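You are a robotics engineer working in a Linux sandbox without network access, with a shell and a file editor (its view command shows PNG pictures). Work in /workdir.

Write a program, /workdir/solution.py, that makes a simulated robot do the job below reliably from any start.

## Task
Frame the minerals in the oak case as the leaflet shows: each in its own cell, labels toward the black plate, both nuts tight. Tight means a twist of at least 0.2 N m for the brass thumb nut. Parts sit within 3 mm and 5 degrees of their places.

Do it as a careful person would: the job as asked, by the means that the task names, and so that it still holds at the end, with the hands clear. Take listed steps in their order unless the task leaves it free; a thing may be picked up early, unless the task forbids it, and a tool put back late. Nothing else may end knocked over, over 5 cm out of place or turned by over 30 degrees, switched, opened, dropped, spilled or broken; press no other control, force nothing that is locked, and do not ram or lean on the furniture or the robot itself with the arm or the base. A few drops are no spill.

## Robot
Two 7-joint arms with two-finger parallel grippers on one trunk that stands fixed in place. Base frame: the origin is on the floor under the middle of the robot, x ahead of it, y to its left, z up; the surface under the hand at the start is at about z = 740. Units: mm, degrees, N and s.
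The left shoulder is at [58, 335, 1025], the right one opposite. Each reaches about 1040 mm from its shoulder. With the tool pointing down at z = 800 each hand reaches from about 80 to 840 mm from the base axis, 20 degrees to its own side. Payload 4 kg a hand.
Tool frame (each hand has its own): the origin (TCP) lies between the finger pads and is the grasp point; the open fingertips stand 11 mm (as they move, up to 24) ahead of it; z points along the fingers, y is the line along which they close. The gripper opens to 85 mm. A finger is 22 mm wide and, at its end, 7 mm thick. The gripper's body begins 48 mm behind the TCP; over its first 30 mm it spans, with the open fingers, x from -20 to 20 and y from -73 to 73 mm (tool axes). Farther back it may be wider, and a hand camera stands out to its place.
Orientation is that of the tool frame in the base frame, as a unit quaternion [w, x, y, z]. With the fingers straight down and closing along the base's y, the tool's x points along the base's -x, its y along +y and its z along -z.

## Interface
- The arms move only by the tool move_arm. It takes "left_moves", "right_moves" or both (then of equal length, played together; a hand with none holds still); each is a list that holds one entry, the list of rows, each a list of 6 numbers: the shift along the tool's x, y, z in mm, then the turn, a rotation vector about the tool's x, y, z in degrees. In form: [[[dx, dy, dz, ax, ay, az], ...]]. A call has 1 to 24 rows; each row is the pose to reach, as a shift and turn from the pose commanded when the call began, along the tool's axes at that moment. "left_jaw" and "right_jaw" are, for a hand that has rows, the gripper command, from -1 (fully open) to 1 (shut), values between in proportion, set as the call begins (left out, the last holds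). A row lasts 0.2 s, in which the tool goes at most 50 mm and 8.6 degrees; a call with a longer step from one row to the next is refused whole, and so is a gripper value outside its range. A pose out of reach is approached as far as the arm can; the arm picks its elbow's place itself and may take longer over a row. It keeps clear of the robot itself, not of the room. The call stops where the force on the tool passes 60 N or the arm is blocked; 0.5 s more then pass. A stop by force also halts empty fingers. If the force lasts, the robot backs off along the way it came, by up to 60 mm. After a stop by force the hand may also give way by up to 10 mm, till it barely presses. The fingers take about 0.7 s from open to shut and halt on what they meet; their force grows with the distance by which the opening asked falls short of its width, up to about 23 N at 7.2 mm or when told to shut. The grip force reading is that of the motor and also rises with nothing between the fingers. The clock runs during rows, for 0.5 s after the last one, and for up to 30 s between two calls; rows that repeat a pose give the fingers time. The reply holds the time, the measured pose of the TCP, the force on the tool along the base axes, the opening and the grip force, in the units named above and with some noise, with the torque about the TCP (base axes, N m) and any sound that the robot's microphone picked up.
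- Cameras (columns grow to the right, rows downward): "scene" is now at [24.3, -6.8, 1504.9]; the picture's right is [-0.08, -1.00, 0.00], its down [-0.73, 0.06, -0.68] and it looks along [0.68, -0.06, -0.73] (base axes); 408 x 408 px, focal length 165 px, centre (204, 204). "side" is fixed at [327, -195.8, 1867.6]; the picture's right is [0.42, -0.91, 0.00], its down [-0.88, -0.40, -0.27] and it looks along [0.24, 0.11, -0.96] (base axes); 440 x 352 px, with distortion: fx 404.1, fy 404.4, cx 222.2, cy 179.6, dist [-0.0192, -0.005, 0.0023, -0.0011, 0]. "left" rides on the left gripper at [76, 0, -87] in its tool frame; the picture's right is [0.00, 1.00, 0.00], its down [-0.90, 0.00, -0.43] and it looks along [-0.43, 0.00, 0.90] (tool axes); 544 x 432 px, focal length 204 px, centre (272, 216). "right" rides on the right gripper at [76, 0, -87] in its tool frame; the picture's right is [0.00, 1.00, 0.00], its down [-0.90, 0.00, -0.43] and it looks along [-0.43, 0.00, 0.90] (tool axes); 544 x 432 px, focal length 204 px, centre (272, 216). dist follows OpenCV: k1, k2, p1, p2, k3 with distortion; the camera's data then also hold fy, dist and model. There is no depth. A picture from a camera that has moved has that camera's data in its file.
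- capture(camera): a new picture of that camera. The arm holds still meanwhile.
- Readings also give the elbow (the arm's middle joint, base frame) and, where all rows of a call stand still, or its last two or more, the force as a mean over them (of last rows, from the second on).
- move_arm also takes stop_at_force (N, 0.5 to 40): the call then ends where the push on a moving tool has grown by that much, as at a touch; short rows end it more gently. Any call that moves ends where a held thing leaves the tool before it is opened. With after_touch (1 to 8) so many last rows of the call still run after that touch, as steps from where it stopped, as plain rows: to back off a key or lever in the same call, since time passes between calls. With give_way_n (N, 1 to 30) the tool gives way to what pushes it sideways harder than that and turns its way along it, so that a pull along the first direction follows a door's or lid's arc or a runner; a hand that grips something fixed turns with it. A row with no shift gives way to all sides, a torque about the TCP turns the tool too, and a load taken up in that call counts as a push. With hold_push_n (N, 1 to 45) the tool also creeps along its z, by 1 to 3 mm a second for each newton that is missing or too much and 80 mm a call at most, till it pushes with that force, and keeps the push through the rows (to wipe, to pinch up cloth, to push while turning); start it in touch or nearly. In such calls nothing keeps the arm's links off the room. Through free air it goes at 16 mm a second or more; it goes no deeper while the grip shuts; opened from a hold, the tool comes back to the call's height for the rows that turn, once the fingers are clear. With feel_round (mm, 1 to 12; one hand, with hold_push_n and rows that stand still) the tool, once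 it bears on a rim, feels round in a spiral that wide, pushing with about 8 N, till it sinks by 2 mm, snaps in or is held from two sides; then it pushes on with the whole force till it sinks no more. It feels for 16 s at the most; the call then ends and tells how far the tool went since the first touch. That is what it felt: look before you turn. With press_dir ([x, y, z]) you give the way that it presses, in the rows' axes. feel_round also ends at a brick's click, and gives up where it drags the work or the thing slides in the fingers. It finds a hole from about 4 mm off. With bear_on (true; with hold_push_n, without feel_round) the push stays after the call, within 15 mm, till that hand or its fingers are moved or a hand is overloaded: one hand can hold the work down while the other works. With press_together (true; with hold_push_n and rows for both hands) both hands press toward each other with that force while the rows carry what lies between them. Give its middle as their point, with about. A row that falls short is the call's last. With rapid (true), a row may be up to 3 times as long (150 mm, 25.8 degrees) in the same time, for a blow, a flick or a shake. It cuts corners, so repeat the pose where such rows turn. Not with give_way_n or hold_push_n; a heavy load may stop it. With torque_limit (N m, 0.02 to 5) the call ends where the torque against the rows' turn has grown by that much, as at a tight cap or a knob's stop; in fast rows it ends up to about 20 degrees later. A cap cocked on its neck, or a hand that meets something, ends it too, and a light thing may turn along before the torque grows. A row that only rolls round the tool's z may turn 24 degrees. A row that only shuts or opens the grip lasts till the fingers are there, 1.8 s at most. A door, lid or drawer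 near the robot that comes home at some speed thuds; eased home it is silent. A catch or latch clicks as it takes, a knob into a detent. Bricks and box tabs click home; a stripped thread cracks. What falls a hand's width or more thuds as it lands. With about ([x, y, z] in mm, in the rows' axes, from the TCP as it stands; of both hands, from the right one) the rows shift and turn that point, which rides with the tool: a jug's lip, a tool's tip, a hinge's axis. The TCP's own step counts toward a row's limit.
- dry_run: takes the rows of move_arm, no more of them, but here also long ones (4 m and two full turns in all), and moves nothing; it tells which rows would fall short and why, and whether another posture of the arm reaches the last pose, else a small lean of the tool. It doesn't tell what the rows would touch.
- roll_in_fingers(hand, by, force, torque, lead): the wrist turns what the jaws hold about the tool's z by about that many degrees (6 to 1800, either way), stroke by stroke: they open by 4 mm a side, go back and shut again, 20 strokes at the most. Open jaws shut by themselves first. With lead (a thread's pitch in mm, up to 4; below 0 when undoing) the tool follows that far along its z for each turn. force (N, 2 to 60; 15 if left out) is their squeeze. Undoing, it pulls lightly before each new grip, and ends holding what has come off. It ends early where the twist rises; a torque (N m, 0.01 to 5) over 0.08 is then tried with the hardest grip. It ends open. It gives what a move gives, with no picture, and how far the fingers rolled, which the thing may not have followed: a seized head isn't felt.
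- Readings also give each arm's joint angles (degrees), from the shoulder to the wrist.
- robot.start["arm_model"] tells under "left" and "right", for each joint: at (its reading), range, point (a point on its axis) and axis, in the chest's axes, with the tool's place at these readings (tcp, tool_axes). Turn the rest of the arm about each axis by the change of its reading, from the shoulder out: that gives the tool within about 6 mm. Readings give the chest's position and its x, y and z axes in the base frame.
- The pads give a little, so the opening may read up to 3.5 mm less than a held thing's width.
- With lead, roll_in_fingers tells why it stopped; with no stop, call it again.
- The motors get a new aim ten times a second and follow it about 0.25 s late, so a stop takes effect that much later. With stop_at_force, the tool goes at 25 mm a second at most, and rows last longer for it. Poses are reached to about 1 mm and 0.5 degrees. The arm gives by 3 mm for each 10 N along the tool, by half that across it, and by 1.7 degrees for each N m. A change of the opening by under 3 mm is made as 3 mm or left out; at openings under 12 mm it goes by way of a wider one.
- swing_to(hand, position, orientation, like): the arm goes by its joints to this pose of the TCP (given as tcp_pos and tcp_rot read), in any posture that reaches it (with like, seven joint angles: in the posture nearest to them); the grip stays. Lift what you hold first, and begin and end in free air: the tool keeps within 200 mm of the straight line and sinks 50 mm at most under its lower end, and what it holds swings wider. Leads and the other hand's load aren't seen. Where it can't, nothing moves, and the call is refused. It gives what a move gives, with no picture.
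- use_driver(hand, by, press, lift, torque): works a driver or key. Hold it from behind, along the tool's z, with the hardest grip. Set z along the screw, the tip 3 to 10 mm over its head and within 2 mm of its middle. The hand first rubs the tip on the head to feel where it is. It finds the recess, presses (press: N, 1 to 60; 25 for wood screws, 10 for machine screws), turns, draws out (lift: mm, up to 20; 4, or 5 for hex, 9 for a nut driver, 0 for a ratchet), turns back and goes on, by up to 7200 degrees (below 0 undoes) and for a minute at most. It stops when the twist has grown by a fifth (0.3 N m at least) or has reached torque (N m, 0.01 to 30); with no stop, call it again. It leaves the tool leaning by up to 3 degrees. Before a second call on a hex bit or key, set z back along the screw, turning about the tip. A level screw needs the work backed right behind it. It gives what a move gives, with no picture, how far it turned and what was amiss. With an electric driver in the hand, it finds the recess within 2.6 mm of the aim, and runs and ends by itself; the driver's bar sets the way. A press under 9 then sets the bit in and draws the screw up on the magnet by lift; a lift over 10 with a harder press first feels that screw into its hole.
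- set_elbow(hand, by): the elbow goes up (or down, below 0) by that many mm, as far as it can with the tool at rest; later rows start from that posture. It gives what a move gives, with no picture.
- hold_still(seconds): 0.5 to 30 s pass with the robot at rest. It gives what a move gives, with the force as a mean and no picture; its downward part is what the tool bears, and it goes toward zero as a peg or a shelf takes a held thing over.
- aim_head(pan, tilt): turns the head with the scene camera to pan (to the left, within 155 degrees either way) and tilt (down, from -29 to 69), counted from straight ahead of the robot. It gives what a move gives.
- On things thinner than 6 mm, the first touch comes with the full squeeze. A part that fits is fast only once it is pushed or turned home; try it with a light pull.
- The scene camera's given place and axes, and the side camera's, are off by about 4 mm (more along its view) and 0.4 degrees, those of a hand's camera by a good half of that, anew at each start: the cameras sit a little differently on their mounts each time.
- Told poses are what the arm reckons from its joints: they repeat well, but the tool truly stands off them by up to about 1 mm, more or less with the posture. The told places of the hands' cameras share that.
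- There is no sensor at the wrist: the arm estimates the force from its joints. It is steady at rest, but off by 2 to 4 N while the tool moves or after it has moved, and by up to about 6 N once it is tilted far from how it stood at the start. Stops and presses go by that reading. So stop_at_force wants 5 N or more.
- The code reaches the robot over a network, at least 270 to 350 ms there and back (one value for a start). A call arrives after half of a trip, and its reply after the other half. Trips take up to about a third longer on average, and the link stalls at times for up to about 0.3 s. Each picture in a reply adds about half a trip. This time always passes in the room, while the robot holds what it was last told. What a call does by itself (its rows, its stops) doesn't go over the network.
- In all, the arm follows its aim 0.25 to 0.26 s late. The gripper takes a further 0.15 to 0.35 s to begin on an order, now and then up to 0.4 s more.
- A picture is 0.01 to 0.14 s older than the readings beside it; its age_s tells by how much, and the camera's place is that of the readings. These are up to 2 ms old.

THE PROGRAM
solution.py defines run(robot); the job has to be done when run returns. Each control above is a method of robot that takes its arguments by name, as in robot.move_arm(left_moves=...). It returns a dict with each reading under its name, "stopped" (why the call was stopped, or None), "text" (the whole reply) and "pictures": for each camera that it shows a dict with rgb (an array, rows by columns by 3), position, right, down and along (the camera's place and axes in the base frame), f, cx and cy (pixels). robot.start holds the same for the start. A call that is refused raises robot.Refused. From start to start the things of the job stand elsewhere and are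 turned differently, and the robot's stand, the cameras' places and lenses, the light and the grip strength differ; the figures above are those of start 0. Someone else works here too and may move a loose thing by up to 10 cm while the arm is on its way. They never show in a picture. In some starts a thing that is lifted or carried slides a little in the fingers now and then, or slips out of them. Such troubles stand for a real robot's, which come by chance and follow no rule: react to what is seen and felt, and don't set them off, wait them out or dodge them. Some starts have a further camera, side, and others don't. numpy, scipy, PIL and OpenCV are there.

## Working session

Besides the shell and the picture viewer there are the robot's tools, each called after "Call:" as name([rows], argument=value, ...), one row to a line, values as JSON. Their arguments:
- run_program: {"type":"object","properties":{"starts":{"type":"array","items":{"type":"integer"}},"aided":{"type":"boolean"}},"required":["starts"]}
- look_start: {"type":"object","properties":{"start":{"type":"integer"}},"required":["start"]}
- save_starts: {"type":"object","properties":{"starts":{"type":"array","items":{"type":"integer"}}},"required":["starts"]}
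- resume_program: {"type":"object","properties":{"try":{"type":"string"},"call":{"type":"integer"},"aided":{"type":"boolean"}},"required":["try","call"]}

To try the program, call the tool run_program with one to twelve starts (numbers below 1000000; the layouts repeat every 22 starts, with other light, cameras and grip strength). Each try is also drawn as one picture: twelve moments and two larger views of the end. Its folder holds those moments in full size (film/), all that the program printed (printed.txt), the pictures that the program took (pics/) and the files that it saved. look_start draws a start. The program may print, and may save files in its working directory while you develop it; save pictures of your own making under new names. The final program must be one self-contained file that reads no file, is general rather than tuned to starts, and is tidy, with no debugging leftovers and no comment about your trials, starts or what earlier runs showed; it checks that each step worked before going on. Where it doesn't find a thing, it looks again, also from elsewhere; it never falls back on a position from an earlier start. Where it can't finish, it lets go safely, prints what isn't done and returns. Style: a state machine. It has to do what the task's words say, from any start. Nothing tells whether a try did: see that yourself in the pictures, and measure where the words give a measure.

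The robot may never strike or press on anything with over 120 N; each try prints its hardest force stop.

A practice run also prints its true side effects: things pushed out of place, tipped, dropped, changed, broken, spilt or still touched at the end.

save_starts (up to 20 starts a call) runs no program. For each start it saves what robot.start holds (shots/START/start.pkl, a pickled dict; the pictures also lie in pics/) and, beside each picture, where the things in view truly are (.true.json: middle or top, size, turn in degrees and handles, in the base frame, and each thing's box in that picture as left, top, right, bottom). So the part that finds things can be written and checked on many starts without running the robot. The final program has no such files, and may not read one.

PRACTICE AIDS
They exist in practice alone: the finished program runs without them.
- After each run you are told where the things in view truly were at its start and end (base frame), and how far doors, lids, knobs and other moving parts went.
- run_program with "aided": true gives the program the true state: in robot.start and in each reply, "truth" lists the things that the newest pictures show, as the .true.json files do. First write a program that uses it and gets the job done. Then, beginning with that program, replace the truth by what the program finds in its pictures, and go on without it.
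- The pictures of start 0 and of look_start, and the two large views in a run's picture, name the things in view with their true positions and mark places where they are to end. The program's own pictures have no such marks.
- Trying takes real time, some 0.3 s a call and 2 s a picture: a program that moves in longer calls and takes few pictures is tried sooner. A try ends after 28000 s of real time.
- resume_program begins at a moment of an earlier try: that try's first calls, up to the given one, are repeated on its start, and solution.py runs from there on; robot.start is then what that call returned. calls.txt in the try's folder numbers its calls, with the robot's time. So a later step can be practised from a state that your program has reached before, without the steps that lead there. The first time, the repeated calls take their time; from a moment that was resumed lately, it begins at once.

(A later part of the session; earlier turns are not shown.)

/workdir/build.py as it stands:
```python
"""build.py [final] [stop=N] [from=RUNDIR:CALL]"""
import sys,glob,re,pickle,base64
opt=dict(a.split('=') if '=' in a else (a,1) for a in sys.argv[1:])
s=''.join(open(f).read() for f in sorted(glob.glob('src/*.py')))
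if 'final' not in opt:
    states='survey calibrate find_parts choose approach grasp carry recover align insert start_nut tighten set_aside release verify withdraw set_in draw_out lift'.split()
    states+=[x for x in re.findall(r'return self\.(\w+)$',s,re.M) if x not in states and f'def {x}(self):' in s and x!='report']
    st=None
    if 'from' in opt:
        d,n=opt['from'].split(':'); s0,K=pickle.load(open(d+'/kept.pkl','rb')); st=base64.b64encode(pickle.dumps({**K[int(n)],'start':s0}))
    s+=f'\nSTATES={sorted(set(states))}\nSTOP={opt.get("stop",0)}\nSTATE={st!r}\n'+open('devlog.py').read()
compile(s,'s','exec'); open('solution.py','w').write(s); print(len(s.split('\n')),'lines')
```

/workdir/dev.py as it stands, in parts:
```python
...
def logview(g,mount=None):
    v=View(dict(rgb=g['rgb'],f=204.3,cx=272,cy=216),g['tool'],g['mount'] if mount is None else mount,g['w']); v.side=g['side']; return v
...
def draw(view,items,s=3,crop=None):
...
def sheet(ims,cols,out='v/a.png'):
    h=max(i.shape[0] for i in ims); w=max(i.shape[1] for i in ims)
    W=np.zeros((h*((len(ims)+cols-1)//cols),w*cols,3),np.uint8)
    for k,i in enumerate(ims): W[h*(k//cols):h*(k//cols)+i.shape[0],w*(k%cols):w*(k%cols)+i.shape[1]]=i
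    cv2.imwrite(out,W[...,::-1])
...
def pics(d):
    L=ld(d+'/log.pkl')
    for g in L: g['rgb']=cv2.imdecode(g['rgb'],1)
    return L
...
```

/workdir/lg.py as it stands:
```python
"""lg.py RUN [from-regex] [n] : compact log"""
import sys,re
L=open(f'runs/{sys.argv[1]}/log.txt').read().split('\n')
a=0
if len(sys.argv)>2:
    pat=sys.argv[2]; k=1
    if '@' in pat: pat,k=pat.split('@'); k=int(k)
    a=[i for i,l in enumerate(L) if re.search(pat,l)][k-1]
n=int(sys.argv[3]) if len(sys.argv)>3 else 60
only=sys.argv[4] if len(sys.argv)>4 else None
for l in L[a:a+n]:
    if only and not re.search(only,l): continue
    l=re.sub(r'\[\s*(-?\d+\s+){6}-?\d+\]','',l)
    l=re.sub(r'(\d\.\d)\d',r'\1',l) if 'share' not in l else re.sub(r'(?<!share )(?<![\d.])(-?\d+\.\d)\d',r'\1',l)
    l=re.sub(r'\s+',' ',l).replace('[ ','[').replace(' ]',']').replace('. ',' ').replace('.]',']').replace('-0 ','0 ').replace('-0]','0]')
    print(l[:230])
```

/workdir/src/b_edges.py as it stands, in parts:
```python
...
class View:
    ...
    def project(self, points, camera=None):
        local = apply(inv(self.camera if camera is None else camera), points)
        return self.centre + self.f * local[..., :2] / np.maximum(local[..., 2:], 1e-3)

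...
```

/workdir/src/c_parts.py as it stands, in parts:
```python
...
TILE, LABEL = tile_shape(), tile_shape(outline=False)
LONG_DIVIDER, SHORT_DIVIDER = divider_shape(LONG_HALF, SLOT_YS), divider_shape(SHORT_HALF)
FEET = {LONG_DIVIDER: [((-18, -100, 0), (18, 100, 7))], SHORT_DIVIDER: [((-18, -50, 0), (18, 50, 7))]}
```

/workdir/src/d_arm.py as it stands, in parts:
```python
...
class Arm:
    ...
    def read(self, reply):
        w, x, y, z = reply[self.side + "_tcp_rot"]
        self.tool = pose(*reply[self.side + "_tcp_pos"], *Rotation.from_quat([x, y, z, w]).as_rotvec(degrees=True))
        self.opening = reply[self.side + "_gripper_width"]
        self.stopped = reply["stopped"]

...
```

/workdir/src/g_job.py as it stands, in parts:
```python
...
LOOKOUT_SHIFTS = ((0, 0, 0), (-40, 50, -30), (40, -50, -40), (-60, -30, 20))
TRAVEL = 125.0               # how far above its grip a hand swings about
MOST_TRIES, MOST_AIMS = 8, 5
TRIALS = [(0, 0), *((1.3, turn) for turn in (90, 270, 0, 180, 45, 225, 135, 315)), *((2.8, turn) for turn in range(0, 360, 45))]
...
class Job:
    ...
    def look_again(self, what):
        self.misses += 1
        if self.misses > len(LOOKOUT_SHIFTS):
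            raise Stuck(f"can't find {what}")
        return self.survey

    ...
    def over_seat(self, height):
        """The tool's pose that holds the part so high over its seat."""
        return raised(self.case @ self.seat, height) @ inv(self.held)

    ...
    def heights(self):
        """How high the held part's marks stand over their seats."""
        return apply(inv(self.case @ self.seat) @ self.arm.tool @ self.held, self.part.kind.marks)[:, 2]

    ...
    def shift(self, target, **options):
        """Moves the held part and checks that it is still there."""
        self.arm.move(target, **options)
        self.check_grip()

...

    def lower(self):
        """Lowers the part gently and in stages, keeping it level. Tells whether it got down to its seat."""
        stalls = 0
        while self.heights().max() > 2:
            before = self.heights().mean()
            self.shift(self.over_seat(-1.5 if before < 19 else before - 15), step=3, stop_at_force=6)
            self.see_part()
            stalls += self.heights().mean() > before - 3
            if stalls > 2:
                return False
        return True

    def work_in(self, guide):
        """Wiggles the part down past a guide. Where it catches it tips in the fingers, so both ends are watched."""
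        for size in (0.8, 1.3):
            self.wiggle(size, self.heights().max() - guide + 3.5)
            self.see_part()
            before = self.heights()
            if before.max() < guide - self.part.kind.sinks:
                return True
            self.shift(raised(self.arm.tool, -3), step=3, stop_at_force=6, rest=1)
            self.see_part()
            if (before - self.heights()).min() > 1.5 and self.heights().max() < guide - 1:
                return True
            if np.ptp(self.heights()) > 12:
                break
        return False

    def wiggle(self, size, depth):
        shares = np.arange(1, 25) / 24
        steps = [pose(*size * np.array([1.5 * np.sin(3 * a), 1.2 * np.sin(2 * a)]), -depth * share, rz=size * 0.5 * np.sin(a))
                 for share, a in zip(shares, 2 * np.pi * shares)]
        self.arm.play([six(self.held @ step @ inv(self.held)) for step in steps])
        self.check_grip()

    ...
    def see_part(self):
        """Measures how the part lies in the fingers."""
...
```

```bash
cd /workdir && python lg.py 031_start3 'PLAN short' 400 'PLAN|pic|^\w' | cut -c1-190 | sed 's/SHORT_DIVIDER //; s/ d \[[^]]*\]//' | head -120
```

```text
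 PLAN short divider right aside False cost 4.9 tip [0 -18 12.6] pitch 25 tilt 0 yaw pick 94 put 4 slack 28 327
approach short divider [269s]
 pic30 best share 1.00 n 108 at [752.1 -197.3 748.7 4.5]
 pic31 approach share 1.00 n 108 at [752.0 -197.1 748.7 4.3]
grasp short divider [282s]
lift short divider [290s]
carry short divider [294s]
align short divider [301s]
 pic32 see_part share 0.98 n 60 inhand [-0.3 -0.5 0.1 0.7 0 0.0] seat [-0.5 0.3 85.0 0.7 -0.3 0.2] TRUE tilt 0 foot 85 yaw 0
 pic32 refit_case CASE share 0.99 n 463 at [560.3 -51.5 748.7 4.4]
 pic33 see_part share 1.00 n 60 inhand [-0.3 -0.5 0.1 0.7 0 0] seat [0.6 0.4 44.7 -0.1 0.2 -0.3] TRUE tilt 1 foot 43 yaw -0
 pic33 refit_case CASE share 0.99 n 388 at [560.5 -51.6 748.8 4.4]
insert short divider [306s]
 pic34 see_part share 1.00 n 60 inhand [-0.3 -0.5 0.1 0.7 0 0.0] seat [0.4 -0.2 36.0 -0.1 -0.2 -0.0] TRUE tilt 1 foot 35 yaw -0
 pic35 see_part share 1.00 n 60 inhand [-0.3 -0.5 0.0 0.6 0 0.1] seat [0.3 -0.2 21.4 -0.2 0.1 -0.0] TRUE tilt 1 foot 20 yaw -0
 pic36 see_part share 1.00 n 54 inhand [-0.3 0.0 0.7 2.5 0 0.0] seat [-0.2 0.6 6.8 2.1 0.0 -0.1] TRUE tilt 1 foot 6 yaw -0
 pic37 see_part share 1.00 n 54 inhand [-0.3 0.3 1.1 3.7 0 0.0] seat [-0.2 0.6 2.6 2.0 -0.1 -0.1] TRUE tilt 1 foot 0 yaw -0
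 pic38 see_part share 1.00 n 54 inhand [-0.3 0.5 1.4 4.4 0 0.0] seat [-0.3 0.3 3.4 1.4 0 -0.1] TRUE tilt 2 foot 0 yaw -0
 pic39 see_part share 1.00 n 54 inhand [-0.3 0.0 0.7 2.6 0 -0.1] seat [-0.1 -0.4 3.1 -0.8 0.1 -0.1] TRUE tilt 2 foot 0 yaw -0
 pic40 see_part share 1.00 n 54 inhand [-0.3 -0.2 0.5 1.8 0 -0.1] seat [-0.4 -1.1 2 -1.2 0.0 -0.3] TRUE tilt 2 foot 0 yaw -0
draw_out short divider [378s]
carry short divider [389s]
align short divider [394s]
 pic41 see_part share 0.98 n 60 inhand [-0.3 -0.0 0.6 2.2 0 -0.0] seat [1.0 -0.1 84.2 0.1 -0.5 0.2] TRUE tilt 1 foot 83 yaw 0
 pic41 refit_case CASE share 1.00 n 470 at [560.5 -51.5 748.8 4.5]
 pic42 see_part share 1.00 n 60 inhand [-0.3 -0.0 0.6 2.3 0 -0.0] seat [0.1 0.4 45.3 0.3 -0.0 0.1] TRUE tilt 1 foot 45 yaw 0
 pic42 refit_case CASE share 1.00 n 388 at [560.5 -51.7 748.7 4.5]
insert short divider [400s]
 pic43 see_part share 1.00 n 60 inhand [-0.3 -0.0 0.6 2.3 0 0.0] seat [0.2 0.1 35.7 0.2 -0.1 0.0] TRUE tilt 1 foot 35 yaw -1
 pic44 see_part share 1.00 n 60 inhand [-0.3 -0.1 0.6 2.2 0 0.0] seat [0.2 -1.0 21.3 -0.4 -0.1 0] TRUE tilt 1 foot 20 yaw -1
 pic45 see_part share 1.00 n 54 inhand [-0.3 0.5 1.4 4.5 0 0.0] seat [-0.2 1.0 6.8 2.4 0.2 -0.0] TRUE tilt 1 foot 5 yaw -0
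 pic46 see_part share 0.98 n 54 inhand [-0.3 0.7 1.7 5.2 0 -0.0] seat [0.2 0.8 3.6 1.6 -0.1 -0.1] TRUE tilt 2 foot 0 yaw -0
 pic47 see_part share 1.00 n 54 inhand [-0.3 0.7 1.6 5.0 0 -0.0] seat [-0.2 0.7 3.1 1.0 0.0 -0.3] TRUE tilt 2 foot 0 yaw -0
 pic48 see_part share 0.98 n 54 inhand [-0.3 0.8 1.8 5.6 0 -0.0] seat [-0.2 0.4 3.3 0.9 -0.1 0.1] TRUE tilt 2 foot 0 yaw 0
 pic49 see_part share 1.00 n 54 inhand [-0.3 1.0 2.1 6.2 0 0.0] seat [-0.3 0.4 3.2 1.2 -0.2 0.1] TRUE tilt 2 foot 0 yaw 0
draw_out short divider [470s]
carry short divider [481s]
align short divider [486s]
 pic50 see_part share 1.00 n 60 inhand [-0.3 0.3 1.1 3.6 0 -0.0] seat [0.6 -1 83.1 -2.7 -0.0 -0.3] TRUE tilt 3 foot 79 yaw -0
 pic50 refit_case CASE share 0.99 n 489 at [560.1 -52.0 748.7 4.4]
 pic51 see_part share 1.00 n 60 inhand [-0.3 0.3 1.1 3.6 0 0] seat [0.0 0.8 45.3 0.3 -0.1 0.0] TRUE tilt 0 foot 45 yaw -1
 pic51 refit_case CASE share 1.00 n 388 at [560.0 -51.9 748.6 4.4]
insert short divider [492s]
 pic52 see_part share 1.00 n 60 inhand [-0.3 0.3 1.1 3.6 0 0.0] seat [-0.2 -0.4 36.7 -0.3 -0.1 0.1] TRUE tilt 1 foot 36 yaw 0
 pic53 see_part share 1.00 n 60 inhand [-0.3 0.2 1.1 3.6 0 0.0] seat [0.2 0.3 21.5 -0.0 0.0 -0.1] TRUE tilt 1 foot 21 yaw -0
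 pic54 see_part share 1.00 n 54 inhand [-0.3 0.9 1.9 5.7 0 0.0] seat [-0.0 1.2 7.4 2.0 0 -0.1] TRUE tilt 1 foot 6 yaw -0
 pic55 see_part share 1.00 n 54 inhand [-0.3 1.0 2.1 6.2 0 0.0] seat [-0.4 0.8 2.5 1.7 0.1 -0.0] TRUE tilt 1 foot 0 yaw -0
 pic56 see_part share 1.00 n 54 inhand [-0.3 1.1 2.2 6.4 0 0.0] seat [-0.1 0.4 3.1 1.2 -0.1 0.0] TRUE tilt 2 foot 0 yaw -0
 pic57 see_part share 1.00 n 54 inhand [-0.3 1.3 2.5 7.4 0 0] seat [0.0 0.1 -0.0 0.6 0.1 0.0] TRUE tilt 0 foot 0 yaw -0
release short divider [537s]
verify short divider [543s]
 pic58 refit_case CASE share 0.99 n 540 at [560.0 -51.8 748.9 4.4]
 pic58 sits_right share 1.00 n 96 at [564.8 -113.6 754.7 94.5]
choose short divider [549s]
 PLAN short divider left aside False cost 4.1 tip [0 -18 13.5] pitch 30 tilt 0 yaw pick -86 put 4 slack 42 223
approach short divider [553s]
 pic59 best share 1.00 n 108 at [740.1 -38.8 749.5 4.1]
 pic60 approach share 1.00 n 94 at [739.7 -38.4 749.5 4.1]
grasp short divider [563s]
lift short divider [571s]
carry short divider [575s]
align short divider [585s]
 pic61 see_part share 1.00 n 60 inhand [-0.1 -0.2 -0.3 0.2 0 -0.0] seat [0.8 -0.3 85.4 0.0 -0.6 -0.3] TRUE tilt 1 foot 85 yaw -0
 pic61 refit_case CASE share 1.00 n 410 at [559.5 -53.0 749.4 4.2]
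 pic62 see_part share 1.00 n 60 inhand [-0.2 -0.2 -0.3 0.2 0 -0.0] seat [-0.7 -0.0 44.6 0.0 -0.0 0.3] TRUE tilt 0 foot 44 yaw 0
 pic62 refit_case CASE share 0.98 n 417 at [559.6 -53.1 749.3 4.1]
insert short divider [591s]
 pic63 see_part share 1.00 n 60 inhand [-0.2 -0.2 -0.2 0.2 0 0.0] seat [0.2 0.0 36.1 -0.0 -0.0 -0.4] TRUE tilt 0 foot 36 yaw 0
 pic64 see_part share 1.00 n 60 inhand [-0.2 -0.2 -0.3 0.2 0 -0.0] seat [0.1 -0.1 20.8 -0.0 -0.0 0.0] TRUE tilt 0 foot 21 yaw -0
 pic65 see_part share 1.00 n 54 inhand [-0.2 0.1 0.1 1.5 0 -0.1] seat [0.0 0.4 6.5 1.2 -0.0 -0.1] TRUE tilt 0 foot 6 yaw -0
 pic66 see_part share 1.00 n 54 inhand [-0.2 0.2 0.2 1.7 0 -0.2] seat [0.1 0.1 1.4 0.7 0.1 0.3] TRUE tilt 1 foot 0 yaw 1
 pic67 see_part share 1.00 n 54 inhand [-0.3 0.6 0.7 3.0 0 -0.2] seat [-0.0 1.1 2.5 1.6 0.1 -0.1] TRUE tilt 1 foot 0 yaw -0
 pic68 see_part share 1.00 n 54 inhand [-0.2 0.3 0.3 2.1 0 -0.2] seat [0.1 0.3 2.2 0.4 -0.0 0.3] TRUE tilt 1 foot 0 yaw 1
 pic69 see_part share 1.00 n 54 inhand [-0.3 0.3 0.2 1.8 0 -0.1] seat [0.1 0.3 2.0 0.3 0.0 0.2] TRUE tilt 1 foot 0 yaw 1
draw_out short divider [646s]
carry short divider [656s]
align short divider [661s]
 pic70 see_part share 1.00 n 60 inhand [-0.2 -0.2 -0.2 0.2 0 -0.1] seat [0.8 -0.7 84.0 -1.6 -0.1 0.0] TRUE tilt 1 foot 82 yaw -0
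 pic70 refit_case CASE share 1.00 n 414 at [559.0 -52.7 749.3 4.0]
 pic71 see_part share 1.00 n 60 inhand [-0.2 -0.2 -0.2 0.2 0 -0.0] seat [-0.0 0.0 44.7 -0.0 0.1 0] TRUE tilt 0 foot 45 yaw -0
 pic71 refit_case CASE share 0.99 n 416 at [558.8 -52.7 749.2 4.0]
insert short divider [667s]
 pic72 see_part share 1.00 n 60 inhand [-0.2 -0.2 -0.2 0.3 0.0 0.0] seat [0.1 -0.0 36.4 -0.0 -0.2 -0.3] TRUE tilt 0 foot 36 yaw 0
 pic73 see_part share 1.00 n 60 inhand [-0.2 -0.2 -0.3 0.2 0.0 -0.0] seat [0.6 -0.7 21.5 -0.0 -0.1 0.0] TRUE tilt 0 foot 21 yaw -0
 pic74 see_part share 1.00 n 54 inhand [-0.3 0.5 0.6 2.6 0.0 -0.1] seat [-0.1 1.4 7.2 2.3 -0.1 -0.1] TRUE tilt 0 foot 6 yaw 0
 pic75 see_part share 1.00 n 54 inhand [-0.3 0.7 0.8 3.3 0.0 -0.2] seat [0.3 0.5 2.5 1.5 0.3 -0.1] TRUE tilt 1 foot 0 yaw 0
 pic76 see_part share 1.00 n 54 inhand [-0.2 0.4 0.4 2.3 0.0 -0.2] seat [0.1 0.6 2.3 0.0 -0.2 0.1] TRUE tilt 1 foot 0 yaw 1
 pic77 see_part share 1.00 n 54 inhand [-0.3 1.4 1.6 5.4 0 -0.1] seat [0.3 1.3 1.5 3.2 -0.3 0.2] TRUE tilt 0 foot 0 yaw 1
 pic78 see_part share 1.00 n 54 inhand [-0.3 2.0 2.5 7.5 -0.0 0.0] seat [0.3 1.1 0.5 2.1 0.1 0.1] TRUE tilt 0 foot 0 yaw 1
draw_out short divider [732s]
carry short divider [743s]
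align short divider [748s]
 pic79 see_part share 0.98 n 60 inhand [-0.2 1.9 2.4 7.3 0 -0.1] seat [0.0 0.0 84.1 -0.5 -0.3 -0.4] TRUE tilt 1 foot 84 yaw 0
 pic79 refit_case CASE share 0.99 n 424 at [557.5 -51.8 749.2 3.8]
 pic80 see_part share 0.98 n 60 inhand [-0.2 1.9 2.4 7.3 0 0] seat [0.5 0.3 45.1 0 -0.2 -0.1] TRUE tilt 0 foot 45 yaw 0
 pic80 refit_case CASE share 0.98 n 422 at [557.4 -51.9 749.3 3.8]
insert short divider [754s]
 pic81 see_part share 0.98 n 60 inhand [-0.2 1.9 2.4 7.3 0 0.0] seat [-0.1 -0.4 36.2 0.0 -0.1 0.0] TRUE tilt 0 foot 36 yaw 0
 pic82 see_part share 1.00 n 60 inhand [-0.2 1.9 2.3 7.2 0 0.0] seat [0.4 -0.2 21.2 -0.0 -0.2 0.0] TRUE tilt 0 foot 21 yaw 0
 pic83 see_part share 1.00 n 54 inhand [-0.2 2.9 3.9 11.1 0.0 -0.0] seat [-0.1 1.2 7.3 3.4 0.3 -0.0] TRUE tilt 1 foot 6 yaw 0
 pic84 see_part share 0.98 n 54 inhand [-0.2 3.0 4.1 11.4 0.0 -0.0] seat [0.1 0.7 3.2 1.4 0.1 -0.0] TRUE tilt 2 foot 0 yaw 0
 pic85 see_part share 0.98 n 54 inhand [-0.2 3.2 4.4 12.2 0.0 -0.1] seat [-0.3 0.9 4.0 1.5 -0.1 0.0] TRUE tilt 3 foot 0 yaw 0
 pic86 see_part share 1.00 n 54 inhand [-0.3 2.1 2.6 8.0 0 0.1] seat [-0.0 -0.7 2.6 -3.3 0.0 0.1] TRUE tilt 3 foot 0 yaw 0
 pic87 see_part share 1.00 n 54 inhand [-0.3 1.9 2.4 7.4 0 0.0] seat [-0.2 -0.5 -0.2 -0.7 0.1 -0.0] TRUE tilt 1 foot 0 yaw 0
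draw_out short divider [804s]
carry short divider [814s]
align short divider [819s]
 pic88 see_part share 1.00 n 60 inhand [-0.2 2.2 2.8 8.3 0 0.0] seat [0.6 0.2 85.2 1.0 -0.4 -0.1] TRUE tilt 1 foot 84 yaw 0
 pic88 refit_case CASE share 0.99 n 424 at [557.0 -51.7 749.4 3.8]
 pic89 see_part share 0.98 n 60 inhand [-0.2 2.2 2.8 8.4 0 0.0] seat [-0.0 0.5 44.8 0.2 0.2 -0.0] TRUE tilt 1 foot 45 yaw 0
 pic89 refit_case CASE share 0.99 n 426 at [557.0 -51.9 749.4 3.8]
insert short divider [824s]
 pic90 see_part share 0.98 n 60 inhand [-0.2 2.2 2.8 8.3 0.0 0.0] seat [-0.2 -0.0 35.5 -0.2 -0.2 -0.1] TRUE tilt 0 foot 36 yaw 0
 pic91 see_part share 1.00 n 60 inhand [-0.2 2.2 2.8 8.3 0.0 0.0] seat [0.5 -0.3 21.2 0.1 -0.0 0.1] TRUE tilt 0 foot 21 yaw -0
 pic92 see_part share 1.00 n 54 inhand [-0.2 3.0 4.2 11.7 0.0 -0.0] seat [-0.4 1.1 7.5 3.4 -0.0 0.0] TRUE tilt 0 foot 6 yaw 0
 pic93 see_part share 1.00 n 54 inhand [-0.3 3.0 4.1 11.6 0.0 -0.1] seat [0.1 0.1 2.6 0.9 -0.1 -0.2] TRUE tilt 2 foot 0 yaw 0
 pic94 see_part share 0.98 n 54 inhand [-0.2 3.1 4.3 12.0 0.0 -0.1] seat [0.2 0.6 2.9 1.1 0.3 -0.1] TRUE tilt 2 foot 0 yaw 0
 pic95 see_part share 1.00 n 54 inhand [-0.3 2.8 3.7 10.5 0.0 -0.0] seat [0.2 -0.3 2.6 -1.0 0.1 -0.1] TRUE tilt 2 foot 0 yaw 0
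 pic96 see_part share 1.00 n 54 inhand [-0.2 3.2 4.4 12.3 0.0 -0.1] seat [0.1 0.2 1.4 2.0 -0.0 0.2] TRUE tilt 1 foot 0 yaw -0
draw_out short divider [877s]
```

```bash
cd /workdir && python lg.py 031_start0 '#251 ' 12 | cut -c1-250; ls runs/031_start0/pics | sed -n 80,95p; python -c "
from dev import *
L=pics('runs/031_start0')
print([t for t in L[83]['truth'] if 'mala' in t['name'] or 'jasp' in t['name']])
ims=[]
for i in (83,85,86,87,89,90):
    v=logview(L[i]); c=v.project(np.array([611,107,765.])).round().astype(int); c=np.clip(c,60,[484,372])
    ims.append(draw(v,[],5,(c[0]-60,c[1]-60,c[0]+60,c[1]+60)))
sheet(ims,3)"
```

```text
 #251 carry l 588.5 [629.3 25.2 874.3] [0.3 -10.1 4.1] F [-0.4 1.1 2.1] w 0.0 18.1 stopped in row 9 (left hand): the held thing left the tool 
recover malachite [923s]
 #252 rise<recover l 590.1 [629.2 25.3 908.9] [0.2 -10.1 4.1] F [0.7 -0.5 0.7] w 0.0 18.5 
survey malachite [926s]
 #253 swing<use<survey l 593.5 [350 380.6 1030.2] [0.2 -0.1 0.1] F [-0.3 1.6 2.4] w 0.0 18.7 
 #254 swing<survey r 597.6 [510.4 -159.6 980.1] [0.1 -29.8 0.2] F [-0.7 -1 -2.1] w 30.4 0.0 
 #256 swing<survey r 604.0 [510 -449.9 979.9] [0 -30.1 -0.1] F [-0.6 0 -1.4] w 30.4 0.0 
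 #258 swing<survey r 607.9 [640 -309.9 940.3] [0.1 -25.1 -0.1] F [0 1.5 -1.2] w 30.4 0.0 
 #260 swing<survey r 614.1 [420.3 -49.9 959.8] [-0.1 -34.9 -0.1] F [-0.2 1 -0.5] w 30.4 0.2 
 #262 swing<use<survey r 621.2 [349.9 -380.3 1029.8] [0 -0.2 0.2] F [-1.8 -1 -0.8] w 30.4 0.0 
 #263 swing<survey l 626.0 [510 59.7 979.8] [-0.1 -30.3 -0.2] F [0 -0.5 1.6] w 0.0 18.4 
 #265 swing<survey l 631.2 [510.2 350.1 980.2] [-0.2 -29.8 -0.1] F [0.5 0.3 1.4] w 0.0 18.4 
119_right.png
121_right.json
121_right.png
123_right.json
123_right.png
129_right.json
129_right.png
133_left.json
133_left.png
136_left.json
136_left.png
142_left.json
142_left.png
145_left.json
145_left.png
149_left.json
[{'name': 'malachite specimen', 'centre': [611.0, 107.0, 769.0], 'size': [55.0, 55.0, 35.0], 'yaw': 176.0, 'tilt': 116, 'foot_top_z': [737.0, 802.0]}, {'name': 'jasper specimen', 'centre': [580.0, 122.0, 766.0], 'size': [55.0, 55.0, 35.0], 'yaw': -91.0, 'tilt': 0, 'foot_top_z': [749.0, 784.0]}]
```

View /workdir/v/a.png

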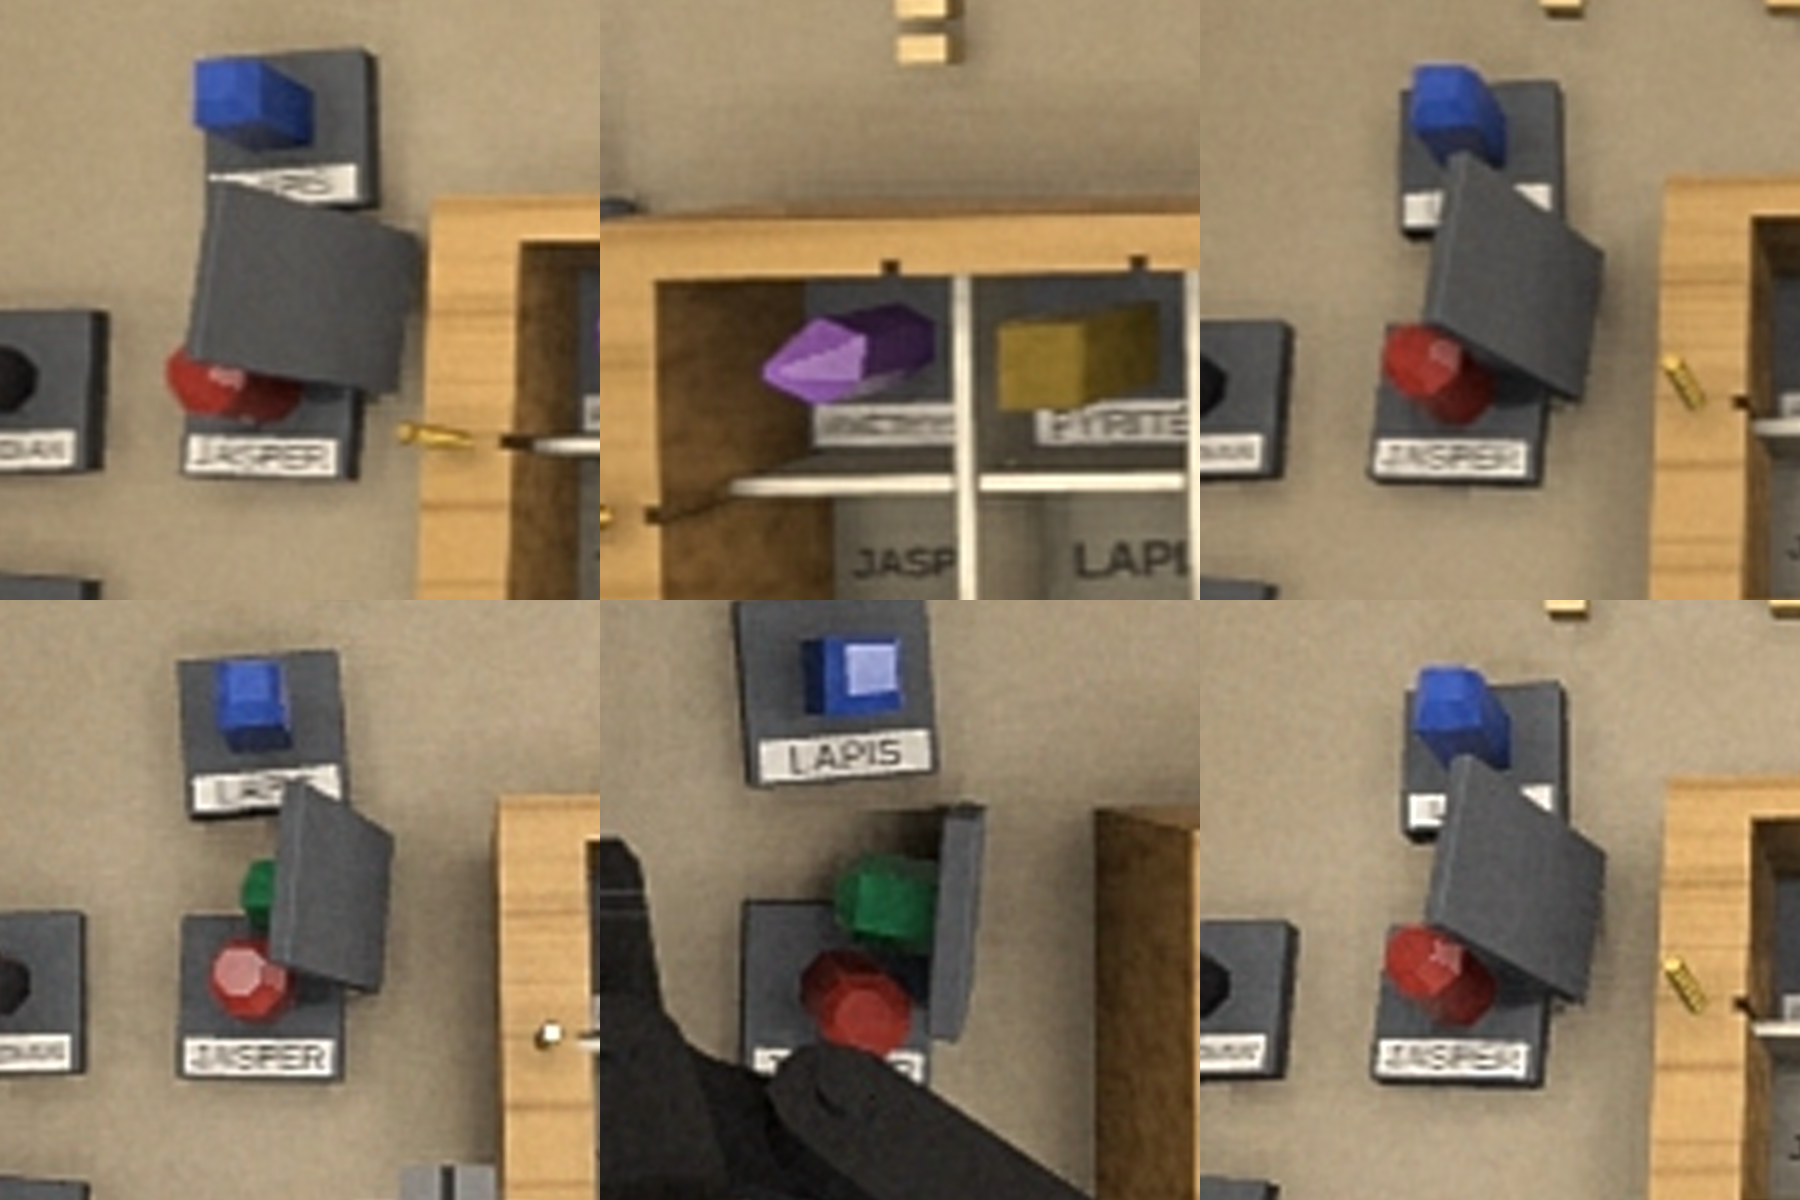

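```bash
cd /workdir && cat > ed.py <<'EOF'
def sub(f,a,b):
    s=open(f).read(); assert s.count(a)==1,(f,a,s.count(a)); open(f,'w').write(s.replace(a,b))
def between(f,a,b,new):
    s=open(f).read(); i=s.index(a); j=s.index(b,i); open(f,'w').write(s[:i]+new+s[j:])
A,B,C,D,E,F,G=['src/'+n+'.py' for n in 'a_base b_edges c_parts d_arm e_find f_plan g_job'.split()]
EOF
python - <<'EOF'
from ed import *
between(G,'    def lower(self','    def work_in','''    def lower(self):
        """Lowers the part gently, levelling it while its end still shows. Tells whether it got down to its seat."""
        if self.heights().mean() > 28:
            self.shift(self.over_seat(23), step=3, stop_at_force=6)
            self.see_part()
        for _ in range(3):
            self.shift(self.over_seat(-1.5), step=3, stop_at_force=6)
            if self.heights().mean() < 2.5:
                return True
            self.wiggle(0.8, 1)
        return False

''')
sub(G,'''        if self.misses > len(LOOKOUT_SHIFTS):''','''        if self.misses > MOST_MISSES:''')
sub(G,'MOST_TRIES, MOST_AIMS = 8, 5','MOST_TRIES, MOST_AIMS, MOST_MISSES = 8, 5, 1')
EOF
python build.py; nproc; uptime
```

```text
1386 lines
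2
 21:20:21 up 35 min,  0 users,  load average: 0.18, 0.14, 0.05
```

Call:
run_program(starts=[3,1,2,4,5,6], aided=true)

```text
start 3: the program ran to its end; ended at 1433 s after 475 calls; force stops 0; side effects: none; picture: runs/032_start3/film.png
truly, at the start (base frame, mm): oak specimen case middle [560.0, -52.0, 784.0], turned -86.0 degrees; long divider middle [685.0, -42.0, 760.0], turned -86.0 degrees; short divider middle [727.0, 122.0, 760.0], turned -86.0 degrees; short divider middle [740.0, -38.0, 760.0], turned -86.0 degrees; short divider middle [752.0, -197.0, 760.0], turned -86.0 degrees; amethyst specimen middle [552.0, 350.0, 767.0], turned -83.0 degrees; pyrite specimen middle [478.0, 168.0, 766.0], turned -90.0 degrees; malachite specimen middle [647.0, 269.0, 766.0], turned -84.0 degrees; rose quartz specimen middle [465.0, 343.0, 767.0], turned -81.0 degrees; jasper specimen middle [566.0, 175.0, 766.0], turned -88.0 degrees; lapis specimen middle [654.0, 181.0, 766.0], turned -82.0 degrees; calcite specimen middle [471.0, 256.0, 767.0], turned -91.0 degrees; obsidian specimen middle [559.0, 262.0, 767.0], turned -85.0 degrees; glazed oak front middle [647.0, -391.0, 756.0], turned 4.0 degrees; brass thumb nut middle [542.0, -269.0, 756.0], turned -86.0 degrees; brass thumb nut middle [617.0, -263.0, 756.0], turned -86.0 degrees
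truly, at the end (base frame, mm): oak specimen case middle [560.0, -52.0, 784.0], turned -86.0 degrees; long divider middle [560.0, -52.0, 766.0], turned -86.0 degrees; short divider middle [555.0, 9.0, 766.0], turned 4.0 degrees; short divider middle [560.0, -53.0, 766.0], turned 4.0 degrees; short divider middle [565.0, -114.0, 766.0], turned -176.0 degrees; amethyst specimen middle [585.0, 42.0, 773.0], turned -86.0 degrees; pyrite specimen middle [589.0, -20.0, 772.0], turned -86.0 degrees; malachite specimen middle [593.0, -82.0, 772.0], turned -86.0 degrees; rose quartz specimen middle [597.0, -143.0, 773.0], turned -85.0 degrees; jasper specimen middle [522.0, 38.0, 772.0], turned -85.0 degrees; lapis specimen middle [527.0, -25.0, 772.0], turned -85.0 degrees; calcite specimen middle [531.0, -86.0, 773.0], turned -85.0 degrees; obsidian specimen middle [536.0, -148.0, 773.0], turned -85.0 degrees; glazed oak front middle [560.0, -52.0, 802.0], turned 94.0 degrees; brass thumb nut middle [550.0, 83.0, 816.0], turned 168.0 degrees; brass thumb nut middle [570.0, -188.0, 816.0], turned -104.0 degrees
The case is filled and closed, and both nuts are tight.
calls 475, pictures 122, 2613 s real, tries [1, 1, 1, 1, 2, 1, 1, 1, 1, 1, 1, 1, 1, 1, 1] surveys 2

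start 1: the program ran to its end; ended at 480 s after 169 calls; force stops 0; side effects: none; picture: runs/032_start1/film.png
truly, at the start (base frame, mm): oak specimen case middle [546.0, -33.0, 784.0], turned -92.0 degrees; long divider middle [671.0, -37.0, 760.0], turned -92.0 degrees; short divider middle [731.0, 121.0, 760.0], turned -92.0 degrees; short divider middle [726.0, -39.0, 760.0], turned -92.0 degrees; short divider middle [721.0, -199.0, 760.0], turned -92.0 degrees; amethyst specimen middle [581.0, 367.0, 767.0], turned -89.0 degrees; pyrite specimen middle [488.0, 194.0, 766.0], turned -96.0 degrees; malachite specimen middle [667.0, 276.0, 766.0], turned -90.0 degrees; rose quartz specimen middle [494.0, 370.0, 767.0], turned -87.0 degrees; jasper specimen middle [576.0, 191.0, 766.0], turned -94.0 degrees; lapis specimen middle [664.0, 188.0, 766.0], turned -88.0 degrees; calcite specimen middle [491.0, 282.0, 767.0], turned -97.0 degrees; obsidian specimen middle [579.0, 279.0, 767.0], turned -91.0 degrees; glazed oak front middle [595.0, -380.0, 756.0], turned -2.0 degrees; brass thumb nut middle [504.0, -247.0, 756.0], turned -92.0 degrees; brass thumb nut middle [579.0, -249.0, 756.0], turned -92.0 degrees
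truly, at the end (base frame, mm): oak specimen case middle [546.0, -33.0, 784.0], turned -92.0 degrees; long divider middle [545.0, -33.0, 766.0], turned -92.0 degrees; short divider middle [746.0, 120.0, 756.0], turned -92.0 degrees; short divider middle [545.0, -33.0, 766.0], turned 178.0 degrees; short divider middle [544.0, -95.0, 766.0], turned 178.0 degrees; amethyst specimen middle [581.0, 367.0, 767.0], turned -89.0 degrees; pyrite specimen middle [488.0, 194.0, 766.0], turned -96.0 degrees; malachite specimen middle [667.0, 276.0, 766.0], turned -90.0 degrees; rose quartz specimen middle [494.0, 370.0, 767.0], turned -87.0 degrees; jasper specimen middle [576.0, 191.0, 766.0], turned -94.0 degrees; lapis specimen middle [664.0, 188.0, 766.0], turned -88.0 degrees; calcite specimen middle [491.0, 282.0, 767.0], turned -97.0 degrees; obsidian specimen middle [579.0, 279.0, 767.0], turned -91.0 degrees; glazed oak front middle [595.0, -380.0, 756.0], turned -2.0 degrees; brass thumb nut middle [504.0, -247.0, 756.0], turned -92.0 degrees; brass thumb nut middle [579.0, -249.0, 756.0], turned -92.0 degrees
The short divider slipped out of the fingers.
Stopped: can't find the short divider
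Not done: short divider, amethyst, pyrite, malachite, rose quartz, jasper, lapis, calcite, obsidian, glazed front, thumb nut, thumb nut
calls 169, pictures 59, 691 s real, tries [1, 1, 1, 1, 0, 0, 0, 0, 0, 0, 0, 0, 0, 0, 0] surveys 3

start 2: the program ran to its end; ended at 605 s after 205 calls; force stops 0; side effects: none; picture: runs/032_start2/film.png
truly, at the start (base frame, mm): oak specimen case middle [641.0, 111.0, 784.0], turned -81.0 degrees; long divider middle [764.0, 131.0, 760.0], turned -81.0 degrees; short divider middle [793.0, 297.0, 760.0], turned -81.0 degrees; short divider middle [818.0, 139.0, 760.0], turned -81.0 degrees; short divider middle [843.0, -19.0, 760.0], turned -81.0 degrees; amethyst specimen middle [601.0, 511.0, 767.0], turned -78.0 degrees; pyrite specimen middle [541.0, 323.0, 766.0], turned -85.0 degrees; malachite specimen middle [701.0, 438.0, 766.0], turned -79.0 degrees; rose quartz specimen middle [514.0, 497.0, 767.0], turned -76.0 degrees; jasper specimen middle [628.0, 337.0, 766.0], turned -83.0 degrees; lapis specimen middle [715.0, 351.0, 766.0], turned -77.0 degrees; calcite specimen middle [527.0, 410.0, 767.0], turned -86.0 degrees; obsidian specimen middle [614.0, 424.0, 767.0], turned -80.0 degrees; glazed oak front middle [754.0, -220.0, 756.0], turned 9.0 degrees; brass thumb nut middle [640.0, -107.0, 756.0], turned -81.0 degrees; brass thumb nut middle [714.0, -95.0, 756.0], turned -81.0 degrees
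truly, at the end (base frame, mm): oak specimen case middle [640.0, 111.0, 784.0], turned -81.0 degrees; long divider middle [640.0, 111.0, 766.0], turned -81.0 degrees; short divider middle [640.0, 111.0, 766.0], turned 9.0 degrees; short divider middle [795.0, 136.0, 751.0], turned -83.0 degrees; short divider middle [650.0, 50.0, 766.0], turned 9.0 degrees; amethyst specimen middle [601.0, 511.0, 767.0], turned -78.0 degrees; pyrite specimen middle [541.0, 323.0, 766.0], turned -85.0 degrees; malachite specimen middle [701.0, 438.0, 766.0], turned -79.0 degrees; rose quartz specimen middle [514.0, 497.0, 767.0], turned -76.0 degrees; jasper specimen middle [628.0, 337.0, 766.0], turned -83.0 degrees; lapis specimen middle [715.0, 351.0, 766.0], turned -77.0 degrees; calcite specimen middle [527.0, 410.0, 767.0], turned -86.0 degrees; obsidian specimen middle [614.0, 424.0, 767.0], turned -80.0 degrees; glazed oak front middle [754.0, -220.0, 756.0], turned 9.0 degrees; brass thumb nut middle [640.0, -107.0, 756.0], turned -81.0 degrees; brass thumb nut middle [714.0, -95.0, 756.0], turned -81.0 degrees
The short divider slipped out of the fingers.
The short divider slipped out of the fingers.
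Stopped: no hand can bring the short divider to its place
Not done: short divider, amethyst, pyrite, malachite, rose quartz, jasper, lapis, calcite, obsidian, glazed front, thumb nut, thumb nut
calls 205, pictures 71, 838 s real, tries [1, 2, 2, 1, 0, 0, 0, 0, 0, 0, 0, 0, 0, 0, 0] surveys 4

start 4: the program ran to its end; ended at 1793 s after 658 calls; force stops 0; side effects: none; picture: runs/032_start4/film.png
truly, at the start (base frame, mm): oak specimen case middle [546.0, -133.0, 784.0], turned -91.0 degrees; long divider middle [671.0, -135.0, 760.0], turned -91.0 degrees; short divider middle [729.0, 24.0, 760.0], turned -91.0 degrees; short divider middle [726.0, -136.0, 760.0], turned -91.0 degrees; short divider middle [723.0, -296.0, 760.0], turned -91.0 degrees; amethyst specimen middle [576.0, 267.0, 767.0], turned -88.0 degrees; pyrite specimen middle [485.0, 93.0, 766.0], turned -95.0 degrees; malachite specimen middle [662.0, 178.0, 766.0], turned -89.0 degrees; rose quartz specimen middle [488.0, 269.0, 767.0], turned -86.0 degrees; jasper specimen middle [573.0, 91.0, 766.0], turned -93.0 degrees; lapis specimen middle [661.0, 90.0, 766.0], turned -87.0 degrees; calcite specimen middle [486.0, 181.0, 767.0], turned -96.0 degrees; obsidian specimen middle [574.0, 179.0, 767.0], turned -90.0 degrees; glazed oak front middle [600.0, -479.0, 756.0], turned -1.0 degrees; brass thumb nut middle [507.0, -348.0, 756.0], turned -91.0 degrees; brass thumb nut middle [582.0, -349.0, 756.0], turned -91.0 degrees
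truly, at the end (base frame, mm): oak specimen case middle [547.0, -133.0, 784.0], turned -91.0 degrees; long divider middle [547.0, -133.0, 766.0], turned -91.0 degrees; short divider middle [548.0, -72.0, 766.0], turned -1.0 degrees; short divider middle [547.0, -134.0, 766.0], turned 179.0 degrees; short divider middle [546.0, -195.0, 766.0], turned 179.0 degrees; amethyst specimen middle [580.0, -42.0, 773.0], turned -90.0 degrees; pyrite specimen middle [580.0, -103.0, 772.0], turned -91.0 degrees; malachite specimen middle [578.0, -165.0, 772.0], turned -91.0 degrees; rose quartz specimen middle [576.0, -226.0, 773.0], turned -91.0 degrees; jasper specimen middle [518.0, -40.0, 772.0], turned -91.0 degrees; lapis specimen middle [518.0, -102.0, 772.0], turned -91.0 degrees; calcite specimen middle [516.0, -164.0, 773.0], turned -91.0 degrees; obsidian specimen middle [516.0, -225.0, 773.0], turned -91.0 degrees; glazed oak front middle [547.0, -133.0, 802.0], turned 89.0 degrees; brass thumb nut middle [549.0, 3.0, 816.0], turned -106.0 degrees; brass thumb nut middle [544.0, -269.0, 816.0], turned -110.0 degrees
The case is filled and closed, and both nuts are tight.
calls 658, pictures 142, 3161 s real, tries [1, 1, 1, 1, 1, 1, 3, 1, 1, 1, 4, 1, 1, 1, 1] surveys 2

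start 5: the program ran to its end; ended at 1388 s after 467 calls; force stops 0; side effects: none; picture: runs/032_start5/film.png
truly, at the start (base frame, mm): oak specimen case middle [536.0, -76.0, 784.0], turned -94.0 degrees; long divider middle [661.0, -85.0, 760.0], turned -94.0 degrees; short divider middle [727.0, 71.0, 760.0], turned -94.0 degrees; short divider middle [716.0, -89.0, 760.0], turned -94.0 degrees; short divider middle [704.0, -249.0, 760.0], turned -94.0 degrees; amethyst specimen middle [588.0, 322.0, 767.0], turned -91.0 degrees; pyrite specimen middle [487.0, 153.0, 766.0], turned -98.0 degrees; malachite specimen middle [669.0, 228.0, 766.0], turned -92.0 degrees; rose quartz specimen middle [500.0, 329.0, 767.0], turned -89.0 degrees; jasper specimen middle [575.0, 147.0, 766.0], turned -96.0 degrees; lapis specimen middle [663.0, 140.0, 766.0], turned -90.0 degrees; calcite specimen middle [494.0, 241.0, 767.0], turned -99.0 degrees; obsidian specimen middle [582.0, 234.0, 767.0], turned -93.0 degrees; glazed oak front middle [571.0, -424.0, 756.0], turned -4.0 degrees; brass thumb nut middle [486.0, -288.0, 756.0], turned -94.0 degrees; brass thumb nut middle [560.0, -293.0, 756.0], turned -94.0 degrees
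truly, at the end (base frame, mm): oak specimen case middle [536.0, -76.0, 784.0], turned -94.0 degrees; long divider middle [536.0, -76.0, 766.0], turned -94.0 degrees; short divider middle [541.0, -14.0, 766.0], turned -4.0 degrees; short divider middle [537.0, -77.0, 766.0], turned 176.0 degrees; short divider middle [532.0, -138.0, 766.0], turned 175.0 degrees; amethyst specimen middle [575.0, 14.0, 773.0], turned -94.0 degrees; pyrite specimen middle [571.0, -48.0, 772.0], turned -94.0 degrees; malachite specimen middle [565.0, -110.0, 772.0], turned -95.0 degrees; rose quartz specimen middle [560.0, -171.0, 773.0], turned -94.0 degrees; jasper specimen middle [514.0, 19.0, 772.0], turned -94.0 degrees; lapis specimen middle [509.0, -43.0, 772.0], turned -94.0 degrees; calcite specimen middle [503.0, -105.0, 773.0], turned -94.0 degrees; obsidian specimen middle [499.0, -167.0, 773.0], turned -94.0 degrees; glazed oak front middle [537.0, -75.0, 802.0], turned 86.0 degrees; brass thumb nut middle [547.0, 60.0, 816.0], turned -118.0 degrees; brass thumb nut middle [526.0, -212.0, 816.0], turned -119.0 degrees
The case is filled and closed, and both nuts are tight.
calls 467, pictures 120, 2669 s real, tries [1, 1, 1, 1, 1, 1, 1, 1, 1, 1, 1, 1, 1, 1, 1] surveys 1

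start 6: the program ran to its end; ended at 1399 s after 468 calls; force stops 0; side effects: none; picture: runs/032_start6/film.png
truly, at the start (base frame, mm): oak specimen case middle [575.0, -107.0, 784.0], turned -92.0 degrees; long divider middle [700.0, -112.0, 760.0], turned -92.0 degrees; short divider middle [761.0, 46.0, 760.0], turned -92.0 degrees; short divider middle [755.0, -113.0, 760.0], turned -92.0 degrees; short divider middle [749.0, -273.0, 760.0], turned -92.0 degrees; amethyst specimen middle [613.0, 293.0, 767.0], turned -89.0 degrees; pyrite specimen middle [519.0, 120.0, 766.0], turned -96.0 degrees; malachite specimen middle [698.0, 202.0, 766.0], turned -90.0 degrees; rose quartz specimen middle [525.0, 296.0, 767.0], turned -87.0 degrees; jasper specimen middle [606.0, 117.0, 766.0], turned -94.0 degrees; lapis specimen middle [694.0, 114.0, 766.0], turned -88.0 degrees; calcite specimen middle [522.0, 208.0, 767.0], turned -97.0 degrees; obsidian specimen middle [610.0, 205.0, 767.0], turned -91.0 degrees; glazed oak front middle [623.0, -454.0, 756.0], turned -2.0 degrees; brass thumb nut middle [533.0, -321.0, 756.0], turned -92.0 degrees; brass thumb nut middle [608.0, -323.0, 756.0], turned -92.0 degrees
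truly, at the end (base frame, mm): oak specimen case middle [575.0, -107.0, 784.0], turned -92.0 degrees; long divider middle [575.0, -107.0, 766.0], turned -92.0 degrees; short divider middle [578.0, -45.0, 766.0], turned -2.0 degrees; short divider middle [575.0, -107.0, 766.0], turned 178.0 degrees; short divider middle [572.0, -169.0, 766.0], turned 177.0 degrees; amethyst specimen middle [611.0, -16.0, 773.0], turned -92.0 degrees; pyrite specimen middle [608.0, -77.0, 772.0], turned -92.0 degrees; malachite specimen middle [603.0, -139.0, 772.0], turned -92.0 degrees; rose quartz specimen middle [603.0, -202.0, 773.0], turned -93.0 degrees; jasper specimen middle [548.0, -13.0, 772.0], turned -92.0 degrees; lapis specimen middle [546.0, -74.0, 772.0], turned -92.0 degrees; calcite specimen middle [544.0, -136.0, 773.0], turned -93.0 degrees; obsidian specimen middle [539.0, -197.0, 773.0], turned -92.0 degrees; glazed oak front middle [575.0, -106.0, 802.0], turned 88.0 degrees; brass thumb nut middle [581.0, 29.0, 816.0], turned -115.0 degrees; brass thumb nut middle [569.0, -243.0, 816.0], turned -115.0 degrees
The case is filled and closed, and both nuts are tight.
calls 468, pictures 116, 2526 s real, tries [1, 1, 1, 1, 1, 1, 1, 2, 1, 1, 1, 1, 1, 1, 1] surveys 1
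```

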